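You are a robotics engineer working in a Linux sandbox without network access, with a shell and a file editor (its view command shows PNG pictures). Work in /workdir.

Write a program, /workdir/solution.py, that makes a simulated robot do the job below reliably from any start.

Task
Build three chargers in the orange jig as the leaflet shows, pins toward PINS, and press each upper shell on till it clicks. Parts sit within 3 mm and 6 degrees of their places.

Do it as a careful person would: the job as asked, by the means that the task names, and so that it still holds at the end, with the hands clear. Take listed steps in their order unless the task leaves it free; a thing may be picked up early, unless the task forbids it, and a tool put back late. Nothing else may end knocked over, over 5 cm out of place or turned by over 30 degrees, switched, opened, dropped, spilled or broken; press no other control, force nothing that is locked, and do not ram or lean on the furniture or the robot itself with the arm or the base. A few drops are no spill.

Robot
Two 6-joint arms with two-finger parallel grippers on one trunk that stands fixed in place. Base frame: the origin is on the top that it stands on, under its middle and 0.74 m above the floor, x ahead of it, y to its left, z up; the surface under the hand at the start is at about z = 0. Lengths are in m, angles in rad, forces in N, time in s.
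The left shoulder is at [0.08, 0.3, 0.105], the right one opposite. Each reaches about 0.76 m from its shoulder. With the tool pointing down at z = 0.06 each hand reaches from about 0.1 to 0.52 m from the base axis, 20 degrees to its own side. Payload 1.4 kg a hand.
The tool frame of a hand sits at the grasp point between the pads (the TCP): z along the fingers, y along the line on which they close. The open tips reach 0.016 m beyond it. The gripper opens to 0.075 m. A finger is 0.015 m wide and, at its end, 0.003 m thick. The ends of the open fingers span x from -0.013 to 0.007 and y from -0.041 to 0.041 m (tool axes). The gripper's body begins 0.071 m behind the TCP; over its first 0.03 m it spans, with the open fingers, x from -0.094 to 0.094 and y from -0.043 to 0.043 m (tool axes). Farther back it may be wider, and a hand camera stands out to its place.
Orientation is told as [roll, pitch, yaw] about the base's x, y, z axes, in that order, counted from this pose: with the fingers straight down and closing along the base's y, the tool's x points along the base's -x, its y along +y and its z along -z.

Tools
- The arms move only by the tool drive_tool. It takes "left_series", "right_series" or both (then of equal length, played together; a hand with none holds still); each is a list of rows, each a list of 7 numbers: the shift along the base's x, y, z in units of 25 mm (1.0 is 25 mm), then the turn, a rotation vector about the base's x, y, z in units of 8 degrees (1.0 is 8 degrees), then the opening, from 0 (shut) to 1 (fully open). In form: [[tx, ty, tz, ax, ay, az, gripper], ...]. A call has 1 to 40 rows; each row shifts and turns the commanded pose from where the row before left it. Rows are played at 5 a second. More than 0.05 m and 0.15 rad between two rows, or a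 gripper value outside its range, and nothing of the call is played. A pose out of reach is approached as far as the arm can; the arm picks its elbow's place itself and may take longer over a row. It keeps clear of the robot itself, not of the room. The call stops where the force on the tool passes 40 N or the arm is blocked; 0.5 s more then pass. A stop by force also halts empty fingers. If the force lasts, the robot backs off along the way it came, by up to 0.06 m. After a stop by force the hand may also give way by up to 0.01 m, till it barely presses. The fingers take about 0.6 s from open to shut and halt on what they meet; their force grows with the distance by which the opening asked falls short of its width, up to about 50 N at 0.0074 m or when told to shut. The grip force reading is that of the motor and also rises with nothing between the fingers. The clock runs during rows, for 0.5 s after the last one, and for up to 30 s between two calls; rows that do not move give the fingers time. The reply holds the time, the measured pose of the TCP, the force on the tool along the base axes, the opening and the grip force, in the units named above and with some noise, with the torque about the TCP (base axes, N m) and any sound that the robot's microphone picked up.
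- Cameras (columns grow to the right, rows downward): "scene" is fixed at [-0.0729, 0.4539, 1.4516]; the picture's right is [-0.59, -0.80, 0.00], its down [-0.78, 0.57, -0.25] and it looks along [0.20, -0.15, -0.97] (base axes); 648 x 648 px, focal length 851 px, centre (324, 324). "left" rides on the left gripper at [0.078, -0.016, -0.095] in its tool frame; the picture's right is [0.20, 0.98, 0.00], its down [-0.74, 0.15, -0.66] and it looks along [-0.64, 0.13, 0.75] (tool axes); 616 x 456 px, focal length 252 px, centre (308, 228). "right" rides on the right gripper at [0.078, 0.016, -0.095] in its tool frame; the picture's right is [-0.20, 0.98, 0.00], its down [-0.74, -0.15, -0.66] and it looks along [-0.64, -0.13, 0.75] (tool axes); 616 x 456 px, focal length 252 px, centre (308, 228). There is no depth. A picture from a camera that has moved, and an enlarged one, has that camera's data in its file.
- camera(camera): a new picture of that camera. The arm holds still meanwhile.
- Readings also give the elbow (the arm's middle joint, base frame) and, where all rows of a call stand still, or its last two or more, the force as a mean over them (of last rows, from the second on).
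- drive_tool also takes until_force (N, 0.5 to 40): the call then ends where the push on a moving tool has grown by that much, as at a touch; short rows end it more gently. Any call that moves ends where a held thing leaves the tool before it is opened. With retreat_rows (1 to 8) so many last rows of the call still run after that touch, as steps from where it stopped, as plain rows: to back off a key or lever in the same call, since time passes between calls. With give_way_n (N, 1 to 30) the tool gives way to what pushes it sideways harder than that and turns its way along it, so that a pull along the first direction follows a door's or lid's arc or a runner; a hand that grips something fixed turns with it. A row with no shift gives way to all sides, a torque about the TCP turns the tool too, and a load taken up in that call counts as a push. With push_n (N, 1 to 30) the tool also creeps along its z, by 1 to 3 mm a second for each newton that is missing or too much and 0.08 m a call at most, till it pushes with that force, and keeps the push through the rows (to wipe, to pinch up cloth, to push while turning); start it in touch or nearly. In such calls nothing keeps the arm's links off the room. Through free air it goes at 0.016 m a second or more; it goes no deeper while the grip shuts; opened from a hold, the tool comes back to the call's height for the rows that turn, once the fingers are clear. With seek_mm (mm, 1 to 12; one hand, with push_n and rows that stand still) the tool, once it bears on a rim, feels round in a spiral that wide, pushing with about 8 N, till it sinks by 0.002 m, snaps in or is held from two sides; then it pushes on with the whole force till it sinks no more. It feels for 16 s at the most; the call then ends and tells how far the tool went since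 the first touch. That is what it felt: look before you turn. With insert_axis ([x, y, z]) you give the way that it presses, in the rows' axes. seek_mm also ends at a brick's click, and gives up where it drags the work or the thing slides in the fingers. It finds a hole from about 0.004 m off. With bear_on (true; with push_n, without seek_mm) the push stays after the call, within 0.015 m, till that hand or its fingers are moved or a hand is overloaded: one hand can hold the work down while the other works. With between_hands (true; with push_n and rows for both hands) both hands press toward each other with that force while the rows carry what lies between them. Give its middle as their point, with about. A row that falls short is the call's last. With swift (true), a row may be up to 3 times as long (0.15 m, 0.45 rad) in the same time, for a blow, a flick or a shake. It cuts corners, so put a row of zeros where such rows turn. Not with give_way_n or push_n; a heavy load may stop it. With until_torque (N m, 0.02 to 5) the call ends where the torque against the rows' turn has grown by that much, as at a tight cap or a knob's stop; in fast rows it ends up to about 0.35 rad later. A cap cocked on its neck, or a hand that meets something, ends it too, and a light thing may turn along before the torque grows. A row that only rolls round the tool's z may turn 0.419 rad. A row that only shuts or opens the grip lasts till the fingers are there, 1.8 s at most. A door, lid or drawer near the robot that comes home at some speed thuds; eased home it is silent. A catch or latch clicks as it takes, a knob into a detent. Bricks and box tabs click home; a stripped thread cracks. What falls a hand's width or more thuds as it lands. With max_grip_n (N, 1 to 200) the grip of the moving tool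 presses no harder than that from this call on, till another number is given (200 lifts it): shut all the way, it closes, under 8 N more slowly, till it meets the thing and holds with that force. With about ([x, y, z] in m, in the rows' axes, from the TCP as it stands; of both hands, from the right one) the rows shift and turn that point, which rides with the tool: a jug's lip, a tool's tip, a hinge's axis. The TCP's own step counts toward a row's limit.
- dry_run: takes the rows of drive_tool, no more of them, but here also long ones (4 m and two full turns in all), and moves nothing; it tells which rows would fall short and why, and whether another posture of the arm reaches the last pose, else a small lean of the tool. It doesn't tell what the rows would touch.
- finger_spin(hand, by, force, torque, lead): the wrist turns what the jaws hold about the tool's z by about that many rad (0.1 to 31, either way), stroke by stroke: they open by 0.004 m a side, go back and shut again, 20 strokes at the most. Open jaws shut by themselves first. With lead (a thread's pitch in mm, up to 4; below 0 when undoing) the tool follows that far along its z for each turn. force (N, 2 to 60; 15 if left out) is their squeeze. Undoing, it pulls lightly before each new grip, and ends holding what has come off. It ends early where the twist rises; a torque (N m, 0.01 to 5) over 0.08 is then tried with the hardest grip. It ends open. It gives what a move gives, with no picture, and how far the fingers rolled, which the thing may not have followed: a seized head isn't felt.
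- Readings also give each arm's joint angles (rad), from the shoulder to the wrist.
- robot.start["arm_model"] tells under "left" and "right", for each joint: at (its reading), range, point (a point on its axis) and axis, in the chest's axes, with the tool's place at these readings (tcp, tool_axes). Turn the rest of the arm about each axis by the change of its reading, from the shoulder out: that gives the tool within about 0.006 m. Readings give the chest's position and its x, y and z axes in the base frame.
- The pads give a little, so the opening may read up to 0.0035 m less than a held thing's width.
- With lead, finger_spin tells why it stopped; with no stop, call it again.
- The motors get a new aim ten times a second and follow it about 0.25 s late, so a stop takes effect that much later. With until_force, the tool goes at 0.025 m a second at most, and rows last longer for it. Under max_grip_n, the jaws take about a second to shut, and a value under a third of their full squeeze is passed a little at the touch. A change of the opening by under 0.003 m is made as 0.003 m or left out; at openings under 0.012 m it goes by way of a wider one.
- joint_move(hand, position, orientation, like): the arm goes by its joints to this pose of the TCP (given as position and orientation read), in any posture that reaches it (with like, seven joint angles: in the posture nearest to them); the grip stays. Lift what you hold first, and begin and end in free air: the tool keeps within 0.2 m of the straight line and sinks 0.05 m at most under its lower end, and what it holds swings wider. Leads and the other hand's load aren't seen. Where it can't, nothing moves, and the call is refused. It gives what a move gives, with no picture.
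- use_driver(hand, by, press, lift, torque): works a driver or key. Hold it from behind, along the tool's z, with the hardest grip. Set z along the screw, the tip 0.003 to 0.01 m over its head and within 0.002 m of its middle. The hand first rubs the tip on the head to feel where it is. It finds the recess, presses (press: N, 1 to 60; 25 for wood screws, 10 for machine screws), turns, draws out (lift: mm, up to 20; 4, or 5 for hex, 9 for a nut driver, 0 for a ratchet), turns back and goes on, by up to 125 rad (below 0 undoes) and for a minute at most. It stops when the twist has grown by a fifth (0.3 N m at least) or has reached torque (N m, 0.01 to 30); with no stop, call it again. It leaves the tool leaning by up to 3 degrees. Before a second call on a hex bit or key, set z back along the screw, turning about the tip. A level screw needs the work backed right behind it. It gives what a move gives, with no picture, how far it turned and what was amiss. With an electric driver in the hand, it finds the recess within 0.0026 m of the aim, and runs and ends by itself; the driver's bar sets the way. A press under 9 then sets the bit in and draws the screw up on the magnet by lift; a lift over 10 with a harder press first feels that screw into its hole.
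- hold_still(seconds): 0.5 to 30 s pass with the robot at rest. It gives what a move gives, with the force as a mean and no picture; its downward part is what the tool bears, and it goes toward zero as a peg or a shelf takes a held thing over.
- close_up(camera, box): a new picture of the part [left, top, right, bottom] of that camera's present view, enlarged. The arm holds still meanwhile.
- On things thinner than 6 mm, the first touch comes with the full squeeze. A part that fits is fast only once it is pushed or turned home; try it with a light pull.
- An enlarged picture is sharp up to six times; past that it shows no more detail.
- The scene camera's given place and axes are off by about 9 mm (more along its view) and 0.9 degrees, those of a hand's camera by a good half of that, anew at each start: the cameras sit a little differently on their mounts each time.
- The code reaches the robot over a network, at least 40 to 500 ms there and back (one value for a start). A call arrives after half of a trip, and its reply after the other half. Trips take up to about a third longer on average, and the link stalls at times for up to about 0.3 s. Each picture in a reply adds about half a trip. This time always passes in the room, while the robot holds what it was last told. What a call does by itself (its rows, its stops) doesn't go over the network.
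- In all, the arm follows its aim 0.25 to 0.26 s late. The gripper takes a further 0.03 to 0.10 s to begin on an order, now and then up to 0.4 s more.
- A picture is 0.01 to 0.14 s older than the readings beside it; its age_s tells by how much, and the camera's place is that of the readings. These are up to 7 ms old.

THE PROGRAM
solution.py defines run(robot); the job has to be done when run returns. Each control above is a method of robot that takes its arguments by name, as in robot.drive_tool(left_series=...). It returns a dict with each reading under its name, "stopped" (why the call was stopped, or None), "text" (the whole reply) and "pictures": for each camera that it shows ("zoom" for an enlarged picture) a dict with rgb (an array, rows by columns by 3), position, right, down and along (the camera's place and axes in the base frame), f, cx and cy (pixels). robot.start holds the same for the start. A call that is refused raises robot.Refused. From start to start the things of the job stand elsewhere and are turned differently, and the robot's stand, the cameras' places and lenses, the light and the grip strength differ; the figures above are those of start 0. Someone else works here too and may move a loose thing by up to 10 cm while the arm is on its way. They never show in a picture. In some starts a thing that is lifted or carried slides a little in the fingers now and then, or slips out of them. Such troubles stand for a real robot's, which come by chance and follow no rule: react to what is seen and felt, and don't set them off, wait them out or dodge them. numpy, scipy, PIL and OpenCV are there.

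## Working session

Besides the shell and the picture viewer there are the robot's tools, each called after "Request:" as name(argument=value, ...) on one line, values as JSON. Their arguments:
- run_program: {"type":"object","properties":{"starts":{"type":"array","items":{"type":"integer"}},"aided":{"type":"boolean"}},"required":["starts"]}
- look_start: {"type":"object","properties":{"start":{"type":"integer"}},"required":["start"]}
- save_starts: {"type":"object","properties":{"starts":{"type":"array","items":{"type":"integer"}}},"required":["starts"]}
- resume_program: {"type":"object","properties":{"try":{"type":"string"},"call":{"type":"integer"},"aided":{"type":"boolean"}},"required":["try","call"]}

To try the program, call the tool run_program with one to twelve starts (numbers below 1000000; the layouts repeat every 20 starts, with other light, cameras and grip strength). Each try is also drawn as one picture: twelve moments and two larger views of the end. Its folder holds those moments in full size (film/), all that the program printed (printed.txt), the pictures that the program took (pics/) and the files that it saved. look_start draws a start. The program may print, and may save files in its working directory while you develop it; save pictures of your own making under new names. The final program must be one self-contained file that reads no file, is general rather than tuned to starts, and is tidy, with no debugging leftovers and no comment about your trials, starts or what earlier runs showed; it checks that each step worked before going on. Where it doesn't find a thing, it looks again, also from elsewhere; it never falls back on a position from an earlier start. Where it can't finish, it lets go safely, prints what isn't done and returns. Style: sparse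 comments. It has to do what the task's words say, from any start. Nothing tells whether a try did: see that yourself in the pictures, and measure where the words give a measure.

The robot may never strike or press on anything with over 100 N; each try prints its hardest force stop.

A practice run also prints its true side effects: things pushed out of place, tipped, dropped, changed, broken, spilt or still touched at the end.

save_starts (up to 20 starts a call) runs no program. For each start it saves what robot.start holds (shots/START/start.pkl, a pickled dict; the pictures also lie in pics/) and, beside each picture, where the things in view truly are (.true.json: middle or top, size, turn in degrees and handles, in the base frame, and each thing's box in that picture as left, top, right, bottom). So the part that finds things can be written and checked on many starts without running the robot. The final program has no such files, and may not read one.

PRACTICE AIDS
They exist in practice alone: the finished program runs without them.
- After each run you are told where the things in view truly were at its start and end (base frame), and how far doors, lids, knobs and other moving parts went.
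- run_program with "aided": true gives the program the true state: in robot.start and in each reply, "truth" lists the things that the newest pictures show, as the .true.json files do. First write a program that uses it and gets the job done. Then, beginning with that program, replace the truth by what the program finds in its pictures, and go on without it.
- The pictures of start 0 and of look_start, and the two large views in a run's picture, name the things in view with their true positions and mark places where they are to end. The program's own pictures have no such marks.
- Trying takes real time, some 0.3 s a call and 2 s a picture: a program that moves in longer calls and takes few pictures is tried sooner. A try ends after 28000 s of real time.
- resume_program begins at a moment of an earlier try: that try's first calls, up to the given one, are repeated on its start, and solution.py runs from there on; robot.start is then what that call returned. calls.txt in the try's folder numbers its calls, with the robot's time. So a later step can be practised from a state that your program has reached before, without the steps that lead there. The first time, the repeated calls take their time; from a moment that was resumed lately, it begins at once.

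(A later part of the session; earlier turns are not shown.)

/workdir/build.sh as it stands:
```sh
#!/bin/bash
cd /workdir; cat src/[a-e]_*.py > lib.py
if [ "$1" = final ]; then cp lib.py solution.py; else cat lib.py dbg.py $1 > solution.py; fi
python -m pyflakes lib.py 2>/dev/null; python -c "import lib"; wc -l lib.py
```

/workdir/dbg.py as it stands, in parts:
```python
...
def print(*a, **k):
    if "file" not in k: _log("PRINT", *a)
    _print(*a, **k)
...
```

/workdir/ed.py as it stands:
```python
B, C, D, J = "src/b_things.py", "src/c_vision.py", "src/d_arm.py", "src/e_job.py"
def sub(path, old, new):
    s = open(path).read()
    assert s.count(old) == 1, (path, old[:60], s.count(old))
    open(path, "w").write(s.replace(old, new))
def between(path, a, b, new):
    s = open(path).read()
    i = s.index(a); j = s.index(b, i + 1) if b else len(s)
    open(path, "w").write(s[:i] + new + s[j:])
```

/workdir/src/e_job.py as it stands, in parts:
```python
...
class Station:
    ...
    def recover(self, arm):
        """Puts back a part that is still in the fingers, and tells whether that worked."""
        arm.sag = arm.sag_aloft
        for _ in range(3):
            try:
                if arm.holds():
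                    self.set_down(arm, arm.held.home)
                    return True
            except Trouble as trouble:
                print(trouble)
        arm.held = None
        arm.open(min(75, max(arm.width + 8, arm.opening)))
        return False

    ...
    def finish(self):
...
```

```bash
cd /workdir; for s in 2 6 11 17; do echo == $s; grep -E "BIAS|SHIFTED|PEEK|HOOD|PRINT|PICK .* heat|PICK .* upper|SET_DOWN|PRESSED|SEATED" runs/031_start$s/log.txt | sed -n '/BIAS/,$p' | cut -c1-130; done
```

```text
== 2
 405    975 BIAS {'bias': 3.2, 'n': 1, 'blind': False}
 430   1040   SEATED True -1.1 0.2 -0.1 -2 1 1
 433   1047   SHIFTED True 2.9 -0.5 -0.0 -0 0 5
 434   1048 PICK left heat shield[318.12 306.    17.13] 
 440   1060 BIAS {'bias': 0, 'n': 2, 'blind': False}
 448   1081   SEATED False 0.5 0.9 4.8 -0 -1 -1
 460   1108   SEATED True 0.1 -0.2 -0.0 -1 1 -2
 463   1116   SHIFTED False -0.2 -0.2 -0.1 -1 1 -3
 465   1118 PICK left heat shield[361.51 -90.44   4.  ] 
 473   1137 BIAS {'bias': -2.6, 'n': 3, 'blind': True}
 483   1165   SEATED True 0.7 -0.7 -0.1 -2 0 -11
 486   1173   SHIFTED False 0.7 -0.7 -0.1 -2 0 -12
 490   1182 PICK right heat shield[ 366.56 -164.18    4.  ] 
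 497   1206 SET_DOWN right 
 503   1233 PICK left heat shield[172.89  82.73   0.  ] 
 511   1265 BIAS {'bias': 0, 'n': 4, 'blind': False}
 520   1293   SEATED True -1.3 -0.3 -0.0 -1 0 -7
 523   1300   SHIFTED False -0.4 -0.2 -0.0 -1 1 -7
 533   1306 PICK left upper shell[196.52 -87.25   4.  ] 
 546   1346 HOOD left 1
 546   1346 PEEK left 1 
 549   1359   SHIFTED True -2.1 -0.5 0.0 -0 0 -10
 549   1359 PRINT the heat shield has shifted; trying again
 549   1359 SET_DOWN left 
 555   1390 PICK left heat shield[311.16 228.2   17.11] 
 561   1406 BIAS {'bias': 0, 'n': 5, 'blind': False, 'up': 1}
 584   1463   SEATED True -0.7 -0.3 0.0 -0 -0 -4
 587   1471   SHIFTED False 0.3 -0.3 0.0 -0 -0 -5
 590   1473 PICK left upper shell[196.78 -11.12   4.  ] 
 599   1508 HOOD left 0
 599   1508 PEEK left 0 
 602   1519   SHIFTED False 0.0 0.0 0.0 0 0 0
 634   1598   SEATED True 0.0 0.1 0.3 -2 18 0
 644   1622 PRESSED True [319.82 305.12  71.16]
 646   1625 PICK left upper shell[191.9  -92.37   4.  ] 
 654   1657 HOOD left 1
 677   1715   SEATED True -1.2 -0.3 3.0 -1 6 0
 685   1733 PRESSED True [319.72 226.56  68.65]
 696   1746 PICK right upper shell[ 196.2  -163.42    4.  ] 
 704   1772 SET_DOWN right 
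 710   1798 PICK left upper shell[151.9  84.5   0. ] 
 721   1844 HOOD left 2
 721   1844 PEEK left 2 
 724   1856   SHIFTED False 0.0 0.0 0.0 0 0 0
 748   1932   SEATED True 0.2 0.1 0.2 5 14 -1
 756   1955 PRESSED True [316.35 149.99  70.83]
 762   1970 PRINT charger 1: done
 762   1970 PRINT charger 2: done
 762   1970 PRINT charger 3: done
== 6
 396    863 BIAS {'bias': 3.2, 'n': 1, 'blind': False}
 407    897   SEATED True -0.8 0.0 -0.0 -2 0 -9
 410    904   SHIFTED True 1.9 -0.0 -0.0 0 1 -4
 410    904 PICK left heat shield[296.13 330.04  17.11] 
 416    916 BIAS {'bias': 0, 'n': 2, 'blind': False}
 435    958   SEATED True -1.2 -0.7 -0.1 -2 1 -10
 438    965   SHIFTED False -1.2 -0.8 -0.1 -2 1 -11
 438    965 PICK left heat shield[354.91 -37.85   4.  ] 
 447    986 BIAS {'bias': -2.6, 'n': 3, 'blind': True}
 462   1022   SEATED True -0.7 -0.0 -0.0 -2 -1 -4
 465   1028   SHIFTED False -0.7 -0.0 -0.0 -2 -1 -5
 471   1040 PICK left heat shield[ 338.62 -107.96    4.  ] 
 477   1054 SET_DOWN left 
 482   1078 PICK left heat shield[171.18 188.72   0.  ] 
 488   1090 BIAS {'bias': 0, 'n': 4, 'blind': False}
 503   1128   SEATED True -1.0 0.6 -0.1 -3 1 -15
 506   1134   SHIFTED False -1.1 0.5 -0.1 -3 1 -16
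 520   1155 PICK left upper shell[211.37  80.44   4.  ] 
 531   1190 HOOD left 0
 531   1190 PEEK left 0 
 534   1201   SHIFTED False 0.0 0.0 0.0 0 0 0
 554   1254 PEEK left 0 
 557   1268   SHIFTED False 0.0 0.0 0.0 0 0 0
 582   1325   SEATED True -0.0 -0.2 0.2 1 17 -2
 590   1345 PRESSED True [301.29 329.41  69.57]
 592   1349 PICK left upper shell[190.62   5.82   4.  ] 
 603   1384 HOOD left 1
 603   1384 PEEK left 1 
 606   1396   SHIFTED True -3.6 0.2 0.0 -0 0 8
 606   1396 PRINT the heat shield has shifted; trying again
 606   1396 SET_DOWN left 
 611   1422 PICK left heat shield[293.63 252.04  17.09] 
 620   1441 BIAS {'bias': 0, 'n': 5, 'blind': False, 'up': 1}
 629   1464   SEATED True -0.4 0.3 -0.0 -1 1 -4
 632   1471   SHIFTED False -0.6 0.3 -0.1 -1 0 -4
 633   1471 PICK left upper shell[192.97   0.4    4.  ] 
 642   1500 HOOD left 1
 661   1549   SEATED True -0.6 -0.3 0.1 1 -5 -4
 669   1566 PRESSED True [303.91 252.1   70.21]
 671   1569 PICK left upper shell[173.2  -68.31   4.  ] 
 683   1601 HOOD left 2
 683   1601 PEEK left 2 
 686   1612   SHIFTED False 0.0 0.0 0.0 0 0 0
 718   1683   SEATED True -0.6 0.3 -0.0 -5 -0 1
 726   1701 PRESSED True [307.17 173.47  69.28]
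 731   1712 PRINT charger 1: done
 731   1712 PRINT charger 2: done
 731   1712 PRINT charger 3: done
== 11
 421    961 BIAS {'bias': 3.2, 'n': 1, 'blind': False}
 431    992   SEATED True 0.2 0.2 -0.1 -3 -1 -5
 434    997   SHIFTED True 2.9 -0.7 0.0 -0 0 2
 435    997 PICK left heat shield[324.15 324.9   17.12] 
 441   1007 BIAS {'bias': 0, 'n': 2, 'blind': False}
 451   1031   SEATED True -0.4 -0.1 -0.0 -2 -1 -3
 454   1038   SHIFTED False -0.4 -0.1 -0.0 -2 -2 -2
 458   1047 PICK right heat shield[ 384.17 -172.44    4.  ] 
 468   1073 SET_DOWN right 
 473   1098 PICK left heat shield[152.13  82.24   0.  ] 
 485   1131 BIAS {'bias': -2.6, 'n': 3, 'blind': True}
 495   1156   SEATED True -0.6 -0.3 -0.0 -1 0 -10
 498   1163   SHIFTED False -0.6 -0.3 -0.0 -1 1 -10
 500   1170 PICK right heat shield[396.36 -97.27   4.  ] 
 507   1195 SET_DOWN right 
 512   1220 PICK left heat shield[152.38  61.84   0.  ] 
 526   1257 BIAS {'bias': 0, 'n': 4, 'blind': False}
 535   1284   SEATED False -0.5 0.1 7.4 3 8 -11
 541   1297   SEATED True 0.6 -0.6 0.0 -0 1 -13
 544   1303   SHIFTED False 0.5 -0.6 -0.0 -0 1 -13
 548   1305 PICK left upper shell[242.11   8.34   4.  ] 
 556   1335 HOOD left 0
 556   1335 PEEK left 0 
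 559   1347   SHIFTED False 0.0 0.0 0.0 0 0 0
 584   1414   SEATED True -0.7 0.1 0.0 5 21 2
 592   1431 PRESSED True [325.87 325.05  70.62]
 594   1434 PICK left upper shell[230.71 -66.86   4.  ] 
 604   1470 HOOD left 1
 604   1470 PEEK left 1 
 607   1483   SHIFTED True -3.2 -0.0 0.0 -0 0 -6
 607   1483 PRINT the heat shield has shifted; trying again
 607   1483 SET_DOWN left 
 612   1513 PICK left heat shield[317.93 247.72  17.12] 
 619   1534 BIAS {'bias': 0, 'n': 5, 'blind': False, 'up': 1}
 636   1575   SEATED True -0.8 -0.1 -0.0 -1 -0 -3
 639   1582   SHIFTED False -0.9 -0.1 -0.0 -1 -0 -2
 640   1583 PICK left upper shell[ 216.98 -141.79    4.  ] 
 648   1614 HOOD left 2
 648   1614 PEEK left 2 
 651   1624   SHIFTED False 0.0 0.0 0.0 0 0 0
 672   1674   SEATED True -2.1 0.3 2.8 -9 20 0
 682   1697 PRESSED True [327.62 168.99  70.09]
 684   1699 PICK left upper shell[233.97 -69.67   4.  ] 
 692   1728 HOOD left 1
 712   1782   SEATED True -0.5 0.3 -0.0 -2 8 0
 720   1800 PRESSED True [329.34 247.61  70.69]
 726   1811 PRINT charger 1: done
 726   1811 PRINT charger 2: done
 726   1811 PRINT charger 3: done
== 17
 424    904 BIAS {'bias': 3.2, 'n': 1, 'blind': False}
 437    939   SEATED True -0.2 0.4 0.1 -1 -1 -14
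 440    945   SHIFTED True 2.7 -0.0 -0.0 0 0 14
 440    945 PICK left heat shield[303.89  22.46  17.12] 
 450    976 BIAS {'bias': 0, 'n': 2, 'blind': False}
 460    996   SEATED True -0.6 -0.1 0.0 -0 -0 -14
 463   1001   SHIFTED False -0.7 -0.1 -0.0 -0 -1 -14
 463   1001 PICK right heat shield[ 456.9 -191.3    4. ] 
 470   1023 BIAS {'bias': -2.6, 'n': 3, 'blind': True}
 491   1071   SEATED True -1.0 1.0 -0.0 0 0 9
 494   1078   SHIFTED False -1.0 1.0 -0.1 1 0 9
 500   1086 PICK right heat shield[ 452.48 -115.18    4.  ] 
 510   1104 SET_DOWN right 
 515   1126 PICK left heat shield[171.48   1.77   0.  ] 
 523   1150 BIAS {'bias': 0, 'n': 4, 'blind': False}
 534   1179   SEATED True -1.2 -0.6 -0.0 -1 2 -1
 537   1185   SHIFTED True -1.8 -0.4 0.0 -0 0 8
 537   1185 PICK left heat shield[299.48 177.83  17.11] 
 544   1197 BIAS {'bias': 0, 'n': 5, 'blind': False}
 553   1217   SEATED True -0.9 -0.1 -0.0 -1 -0 -10
 556   1223   SHIFTED False -0.9 -0.1 -0.1 -1 -1 -12
 565   1227 PICK right upper shell[ 293.11 -273.3     4.  ] 
 574   1261 HOOD right 2
 574   1261 PEEK right 2 
 577   1270   SHIFTED False 0.0 0.0 0.0 0 0 0
 604   1330   SEATED True -0.6 -0.1 0.0 -8 2 3
 618   1364 PRESSED True [307.52  20.36  78.36]
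 620   1367 PICK right upper shell[ 288.21 -197.3     4.  ] 
 633   1402 HOOD right 1
 633   1402 PEEK right 1 
 636   1411   SHIFTED True -3.9 0.6 0.0 0 0 12
 636   1411 PRINT the heat shield has shifted; trying again
 636   1411 SET_DOWN right 
 641   1431 PICK left heat shield[297.41 101.05  17.08] 
 648   1451 BIAS {'bias': 0, 'n': 6, 'blind': False, 'up': 1}
 663   1480   SEATED True -0.7 0.1 -0.0 -1 1 -1
 666   1486   SHIFTED False -0.8 0.1 -0.1 -1 0 0
 668   1487 PICK right upper shell[ 293.1  -199.33    4.  ] 
 678   1521 HOOD right 1
 716   1599 PEEK right 1 
 719   1611   SHIFTED False 0.0 0.0 0.0 0 0 0
 738   1655 PEEK right 1 
 741   1666   SHIFTED False 0.0 0.0 0.0 0 0 0
 813   1803   SEATED True -0.2 -0.4 0.0 7 9 -0
 821   1819 PRESSED True [307.02  99.51  74.33]
 831   1830 PICK right upper shell[ 283.09 -121.12    4.  ] 
 837   1843 SET_DOWN right 
 842   1867 PICK left upper shell[151.17 -39.3    0.  ] 
 854   1919 HOOD left 0
 854   1919 PEEK left 0 
 857   1931   SHIFTED False 0.0 0.0 0.0 0 0 0
 881   1998   SEATED True -0.4 -0.3 0.2 -1 14 -0
 889   2019 PRESSED True [308.5  178.16  68.63]
 895   2032 PRINT charger 1: done
 895   2032 PRINT charger 2: done
 895   2032 PRINT charger 3: done
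```

```bash
cd /workdir && awk '$1>=678 && $1<=815' runs/031_start17/log.txt | grep -E "move|bay |HOOD|PEEK|SEATED" | sed -E 's/^ +//; s/ +/ /g; s/miss.*F/F/' | cut -c1-110
```

```text
678 1521 bay 1 upper shell off 2.5 -1.9 26.1 -2 6 1 grip 2.5 -0.1 -0.2 -7 -165 -5
678 1521 HOOD right 1
679 1529 r move10 111111 OFF -0.2 -3.6 14.9 91 -56 -1 F [1.1, 1.0, 0.1]
680 1531 r move0 010010 OFF -0.4 -1.8 18.2 104 -47 -2 F [2.7, 5.1, -0.3]
681 1533 r move0 000110 OFF -1.5 -3.2 18.3 100 -38 -3 F [-0.8, -0.7, -0.2]
682 1535 r move0 100011 OFF -0.1 -2.1 19.7 95 -57 -2 F [0.3, 0.4, -0.9]
683 1537 r move0 010011 OFF -0.1 -0.9 18.6 96 -49 1 F [-2.7, -4.7, -1.0]
684 1538 r move0 000110 OFF -0.5 -1.7 19.5 97 -43 -1 F [-0.2, -1.3, -1.7]
685 1540 r move0 010110 OFF -1.2 -2.0 19.1 97 -37 1 F [-0.5, -1.2, -0.2]
686 1542 bay 1 upper shell off -2.9 -1.4 19.1 96 -37 3 grip 2.5 -0.1 -0.2 -7 -165 -5
687 1543 r move0 010010 OFF -1.6 -1.5 17.4 89 -40 2 F [-0.2, -1.6, 0.1]
688 1545 r move0 000101 OFF -1.9 -1.7 20.0 89 -36 -2 F [-3.5, -7.1, -1.7]
689 1547 r move0 010001 OFF -1.3 -1.3 19.1 87 -38 5 F [-1.5, -4.1, -0.7]
690 1549 r move0 001001 OFF -1.4 -1.0 19.4 89 -38 0 F [1.4, 1.5, 0.6]
691 1551 r move0 001000 OFF -1.3 -1.2 19.3 87 -38 -2 F [0.6, 1.2, 0.1]
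692 1553 r move0 001000 OFF -2.5 -3.0 16.5 82 -33 -1 F [-1.0, -0.8, -0.7]
693 1555 bay 1 upper shell off -2.7 -2.9 16.4 82 -33 -0 grip 2.5 -0.1 -0.2 -7 -165 -5
694 1557 r move0 000100 OFF -2.0 -1.4 17.6 89 -34 -1 F [-1.2, -1.1, -1.6]
695 1558 r move0 000001 OFF -0.7 -0.4 20.6 92 -39 6 F [-1.6, -3.1, -2.3]
696 1560 r move0 001001 OFF -1.2 -1.1 19.0 89 -36 -4 F [-0.5, -1.6, 0.0]
697 1562 r move0 001000 OFF -1.3 -1.1 19.0 91 -36 -3 F [0.4, 2.0, 0.1]
698 1564 r move0 001000 OFF -1.3 -1.1 18.9 89 -36 -4 F [0.7, 1.1, 0.9]
699 1566 r move0 001000 OFF -1.4 -1.3 18.8 89 -35 -4 F [1.0, 2.0, 0.7]
700 1567 bay 1 upper shell off -1.5 -1.1 18.9 90 -35 -4 grip 2.5 -0.1 -0.2 -7 -165 -5
701 1569 r move0 001001 OFF -3.2 -3.4 15.9 81 -30 -4 F [1.5, 2.2, 0.4]
702 1571 r move0 010101 OFF -2.7 -0.3 18.4 92 -36 5 F [-0.2, -2.5, 0.1]
703 1573 r move0 000111 OFF -2.1 -2.8 18.3 81 -36 -2 F [-3.6, -3.4, -2.5]
704 1574 r move0 000001 OFF -1.1 -1.9 19.9 86 -38 -8 F [-2.8, -3.6, -1.0]
705 1576 r move0 010011 OFF -2.5 -1.2 18.6 87 -30 1 F [-2.3, -3.4, -0.4]
706 1578 r move0 000011 OFF -1.5 -1.5 19.1 84 -36 5 F [-1.4, -2.7, -1.1]
707 1579 bay 1 upper shell off -1.2 -1.7 19.2 84 -35 4 grip 2.5 -0.1 -0.2 -7 -165 -5
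708 1581 r move0 101111 OFF -2.1 -2.0 11.7 72 -52 5 F [2.2, 1.7, 1.0]
709 1583 r move0 000101 OFF 1.2 0.9 12.3 86 -59 -3 F [-1.1, -2.6, -1.5]
710 1585 r move0 000010 OFF 1.1 1.1 12.5 89 -56 -2 F [0.1, -0.3, 0.1]
711 1587 r move0 000010 OFF 1.0 1.3 12.7 90 -54 -2 F [-2.1, -2.1, -1.6]
712 1590 r move0 010010 OFF 0.8 1.5 10.5 85 -49 -2 F [-3.9, -5.3, -1.0]
713 1593 r move0 011100 OFF 2.0 2.9 11.6 29 -12 -3 F [-4.8, -6.6, -0.5]
714 1595 r move0 001110 OFF 1.5 2.7 11.2 31 -6 -1 F [-0.9, -0.9, 0.3]
715 1598 r move0 001100 OFF 1.5 2.7 11.2 31 -6 -1 F [-0.8, 0.1, 0.6]
716 1599 bay 1 upper shell off 1.3 2.9 11.4 29 -7 -1 grip 2.5 -0.1 -0.2 -7 -165 -5
716 1599 PEEK right 1 
717 1604 r move6 111111 OFF 5.7 5.2 31.8 39 -15 -7 F [-4.5, -4.6, -1.8]
718 1609 r move10 111111 at [309.5 31.5 70.7] F [2.2, 4.5, 0.1] w 45.5
719 1611 bay 1 upper shell off 3.3 -68.6 28.7 1 1 -8 grip 2.5 -0.1 -0.2 -7 -165 -5
720 1616 r move9 111111 OFF 1.4 4.3 32.4 17 -6 5 F [-4.1, -6.1, -1.8]
721 1617 bay 1 upper shell off 3.3 3.1 32.7 17 -7 1 grip 2.5 -0.1 -0.2 -7 -165 -5
722 1622 r move9 111111 OFF -4.0 -3.7 16.6 88 -49 -1 F [2.9, 4.7, 0.3]
723 1624 r move0 000110 OFF -0.3 -3.3 16.6 92 -59 -4 F [3.2, 5.7, 0.0]
724 1625 r move0 000010 OFF -2.0 -2.4 16.2 96 -52 -4 F [3.3, 4.3, -0.2]
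725 1627 bay 1 upper shell off -2.9 -2.4 15.5 93 -52 -0 grip 2.5 -0.1 -0.2 -7 -165 -5
726 1629 r move0 010010 OFF -1.9 -2.3 16.6 96 -54 -0 F [-0.4, 0.9, -1.4]
727 1630 bay 1 upper shell off -2.9 -1.6 16.7 98 -53 1 grip 2.5 -0.1 -0.2 -7 -165 -5
728 1632 r move0 000010 OFF -2.1 -2.3 16.3 95 -56 0 F [1.3, 2.5, 0.6]
729 1634 bay 1 upper shell off -2.0 -2.3 16.2 94 -56 -0 grip 2.5 -0.1 -0.2 -7 -165 -5
730 1635 r move0 010001 OFF -2.2 -2.1 14.3 94 -56 -4 F [-0.5, -0.5, 2.7]
731 1637 r move0 010101 OFF 1.3 1.9 13.4 108 -67 -0 F [-3.2, -2.7, -0.5]
732 1639 r move0 001011 OFF -0.1 2.1 13.6 113 -62 -4 F [1.9, 3.6, 2.1]
733 1642 r move0 010010 OFF 0.0 2.1 13.3 111 -62 -2 F [-0.7, 1.7, 3.3]
734 1645 r move0 011111 OFF 0.9 2.1 11.8 64 -36 2 F [-2.8, -5.0, -0.8]
735 1648 r move0 011100 OFF 1.8 3.2 10.5 31 -13 2 F [-4.6, -6.0, -1.6]
736 1650 r move0 001001 OFF 1.5 3.0 11.4 33 -15 -2 F [4.4, 9.3, 4.9]
737 1653 r move0 010100 OFF 1.2 2.5 10.6 31 -13 -2 F [-1.3, -1.8, 1.6]
738 1655 bay 1 upper shell off 1.4 2.6 11.4 32 -14 -3 grip 2.5 -0.1 -0.2 -7 -165 -5
738 1655 PEEK right 1 
739 1659 r move6 111111 OFF 3.3 4.5 30.6 37 -17 -7 F [-3.7, -4.7, -1.3]
740 1665 r move10 111111 at [304.8 31.9 70.6] F [2.6, 4.5, 0.7] w 45.5
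741 1666 bay 1 upper shell off -1.5 -68.1 28.2 1 4 -4 grip 2.5 -0.1 -0.2 -7 -165 -5
742 1672 r move9 111111 OFF 0.5 2.7 30.1 5 -1 -1 F [-2.0, -3.2, -2.6]
743 1674 bay 1 upper shell off 2.3 1.2 30.5 5 -0 -5 grip 2.5 -0.1 -0.2 -7 -165 -5
744 1679 r move9 111111 OFF -3.1 -4.1 15.6 91 -53 1 F [1.0, 0.8, -0.5]
745 1680 r move0 010101 OFF -1.0 -2.8 17.3 101 -61 -6 F [3.1, 3.5, 0.0]
746 1682 r move0 000011 OFF -1.6 -2.7 16.8 104 -57 1 F [2.4, 4.2, 0.7]
747 1684 r move0 000011 OFF -2.2 -3.3 14.9 103 -53 0 F [-0.1, -0.1, 0.0]
748 1686 r move0 010011 OFF -1.8 -1.9 17.9 113 -58 -5 F [5.6, 8.5, 1.3]
749 1687 r move0 000001 OFF -1.6 -2.4 16.8 112 -58 0 F [1.7, 4.0, 0.7]
750 1689 r move0 000010 OFF -2.5 -3.7 14.1 110 -49 -1 F [-1.8, -1.9, -2.1]
751 1690 bay 1 upper shell off -4.4 -2.6 13.5 108 -49 3 grip 2.5 -0.1 -0.2 -7 -165 -5
752 1692 r move0 010011 OFF -2.9 -2.7 15.3 107 -61 -3 F [5.1, 6.0, 0.5]
753 1694 r move0 010000 OFF -2.9 -3.0 16.4 109 -61 -1 F [0.4, 1.7, -1.4]
754 1696 r move0 000100 OFF -2.3 -1.4 16.2 114 -65 0 F [-1.1, -1.1, -1.0]
755 1698 r move0 000011 OFF -1.7 -2.1 16.5 111 -69 5 F [0.7, 1.7, -0.3]
756 1700 r move0 000010 OFF -2.8 -2.2 14.5 112 -62 7 F [2.0, 4.4, 0.6]
757 1702 r move0 010011 OFF -2.3 -2.5 16.4 115 -65 2 F [0.2, 1.0, -0.4]
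758 1703 bay 1 upper shell off -2.6 -2.5 16.2 115 -64 3 grip 2.5 -0.1 -0.2 -7 -165 -5
759 1705 r move0 000001 OFF -3.0 -2.2 14.6 115 -62 0 F [1.6, 3.7, -0.8]
760 1707 r move0 010010 OFF -2.9 -2.2 17.3 122 -68 0 F [1.2, 3.8, -0.2]
761 1708 r move0 000010 OFF -2.7 -3.0 15.3 118 -71 -0 F [2.8, 3.9, 1.5]
762 1710 r move0 010001 OFF -3.2 -2.6 16.8 120 -71 -5 F [2.5, 4.3, 0.0]
763 1712 r move0 000111 OFF -2.6 -3.6 15.8 117 -75 -0 F [0.9, -0.8, 0.0]
764 1714 r move0 000110 OFF -3.2 -3.1 15.9 120 -69 -0 F [-0.7, 1.0, 0.3]
765 1716 bay 1 upper shell off -2.6 -3.6 16.2 120 -70 -0 grip 2.5 -0.1 -0.2 -7 -165 -5
766 1717 r move0 000110 OFF -2.6 -3.6 16.2 120 -70 -0 F [0.8, 0.4, -0.7]
767 1719 r move0 000110 OFF -2.3 -2.1 15.2 129 -72 -1 F [1.1, 2.6, 0.3]
768 1721 r move0 010001 OFF -1.8 -2.6 15.9 128 -73 6 F [1.3, 3.1, -1.0]
769 1723 r move0 000011 OFF -2.2 -2.2 14.4 131 -71 -0 F [3.5, 6.1, 0.5]
770 1725 r move0 010001 OFF -2.2 -2.4 17.2 136 -76 0 F [2.9, 2.3, -0.1]
771 1726 r move0 000001 OFF -2.0 -2.4 15.6 136 -77 -2 F [0.8, 0.5, -0.4]
772 1728 bay 1 upper shell off -2.4 -2.4 15.6 136 -76 -1 grip 2.5 -0.1 -0.2 -7 -165 -5
773 1730 r move0 010001 OFF -2.6 -2.7 12.2 134 -73 -3 F [1.1, 0.9, 1.0]
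774 1732 r move0 011101 OFF -0.2 0.9 10.5 104 -58 2 F [-3.4, -6.6, -1.8]
775 1734 r move0 010001 OFF -0.0 1.9 11.9 108 -59 -4 F [2.4, 2.5, -0.1]
776 1736 r move0 000001 OFF -0.2 1.2 9.5 106 -59 3 F [1.7, 4.0, 1.3]
777 1738 r move0 011100 OFF 0.6 1.0 11.6 68 -33 3 F [0.1, -0.2, 0.7]
778 1739 r move0 011111 OFF -0.3 0.9 8.2 36 -10 -2 F [-3.0, -5.1, -1.7]
779 1741 r move0 000001 OFF 0.1 0.9 9.3 36 -12 -4 F [-1.9, -3.6, -1.1]
780 1743 r move0 010001 OFF 0.5 1.1 8.4 38 -12 -7 F [1.8, 4.8, 1.7]
781 1744 bay 1 upper shell off 0.4 1.0 8.0 36 -12 -7 grip 2.5 -0.1 -0.2 -7 -165 -5
782 1747 r move0 000101 OFF -0.3 -0.5 7.6 31 -9 1 F [-1.1, 0.2, -0.9]
783 1748 r move0 000001 OFF -0.2 0.3 6.4 33 -11 -4 F [0.6, 0.5, 0.6]
784 1750 r move0 000001 OFF 0.2 0.5 6.3 33 -12 2 F [2.1, 4.2, 0.1]
785 1752 r move0 010101 OFF -0.8 -1.2 7.2 27 -8 -2 F [1.1, 2.3, -0.5]
786 1754 r move0 000110 OFF -1.1 0.1 7.3 33 -5 -1 F [-2.1, -1.0, -0.3]
787 1756 r move0 000010 OFF -0.6 0.3 7.2 31 -12 1 F [-3.8, -6.9, -1.7]
788 1757 bay 1 upper shell off 0.4 -0.0 7.8 32 -12 -2 grip 2.5 -0.1 -0.2 -7 -165 -5
789 1759 r move0 000011 OFF 0.4 0.3 6.8 35 -9 7 F [-2.9, -4.6, -1.7]
790 1761 r move0 000101 OFF 0.5 0.5 7.0 36 -9 -1 F [-0.9, -0.4, -1.5]
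791 1763 r move0 000110 OFF -0.1 0.9 7.1 39 -5 -1 F [-0.4, 0.6, -0.2]
792 1765 r move0 000100 OFF 0.0 0.9 7.1 39 -5 -1 F [-0.4, -0.4, -0.8]
793 1767 r move0 000100 OFF 0.0 0.9 7.1 39 -5 -1 F [-0.4, -0.7, -0.5]
794 1769 r move0 000100 OFF 0.0 0.9 7.1 39 -5 -1 F [-0.7, -0.6, -0.5]
795 1770 bay 1 upper shell off -0.5 1.6 7.1 40 -6 1 grip 2.5 -0.1 -0.2 -7 -165 -5
796 1772 r move0 000110 OFF 0.2 0.7 7.1 36 -10 0 F [0.0, -0.5, 0.0]
797 1774 r move0 000100 OFF 0.1 0.9 7.1 36 -10 0 F [-0.2, -1.1, -0.8]
798 1776 r move0 000100 OFF 0.1 0.9 7.1 36 -10 0 F [-1.7, -1.0, 0.6]
799 1777 r move0 000100 OFF 0.1 0.9 7.1 36 -10 0 F [-1.2, -1.2, -0.2]
800 1779 r move0 000100 OFF 0.1 0.9 7.1 36 -10 0 F [-0.8, -0.5, -1.1]
801 1781 r move0 000100 OFF 0.1 0.9 7.1 36 -10 0 F [-0.1, -0.4, -0.9]
802 1782 bay 1 upper shell off 0.2 0.9 7.1 36 -9 0 grip 2.5 -0.1 -0.2 -7 -165 -5
803 1784 r move0 000100 OFF 0.2 0.9 7.1 36 -9 0 F [-1.7, -1.9, -0.8]
804 1786 r move0 000100 OFF -0.4 1.2 7.1 36 -8 1 F [1.3, 2.4, -0.2]
805 1789 r move0 000110 OFF 0.0 0.4 7.0 33 -11 2 F [-1.2, -1.6, -2.2]
806 1790 r move0 000001 OFF 0.6 0.2 7.6 33 -12 7 F [-2.6, -4.8, -1.7]
807 1792 r move0 000111 OFF -0.3 0.6 7.2 36 -7 0 F [4.0, 4.9, 1.3]
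808 1794 r move0 000001 OFF 0.5 0.8 6.5 36 -9 7 F [2.0, 3.4, -0.2]
809 1795 bay 1 upper shell off 0.4 0.7 6.3 36 -9 6 grip 2.5 -0.1 -0.2 -7 -165 -5
810 1798 r move0 011101 OFF 0.2 1.0 3.6 11 6 0 F [-3.2, -5.0, -1.5]
811 1800 r move0 001100 OFF -0.4 -0.2 0.1 7 9 -0 F [1.9, 3.6, 2.5]
812 1802 r move0 001100 OFF -0.5 -0.1 -0.1 7 9 -0 F [-0.4, 0.0, 1.9]
813 1803 bay 1 upper shell off -0.2 -0.4 0.0 7 9 -0 grip 2.5 -0.1 -0.2 -7 -165 -5
813 1803 SEATED True -0.2 -0.4 0.0 7 9 -0
815 1807 r move6 111111 at [306.5 102.1 67. ] F [-3.2, -5.5, -1.0] w 53.5
```

```bash
cd /workdir && PYTHONPATH=. python - <<'E'
from ed import *
sub(J, '''        print(trouble)
    station.finish()''', '''        print(trouble)
    finally:
        station.finish()''')
E
./build.sh; cp -r src src_032
```

```text
1434 lib.py
```

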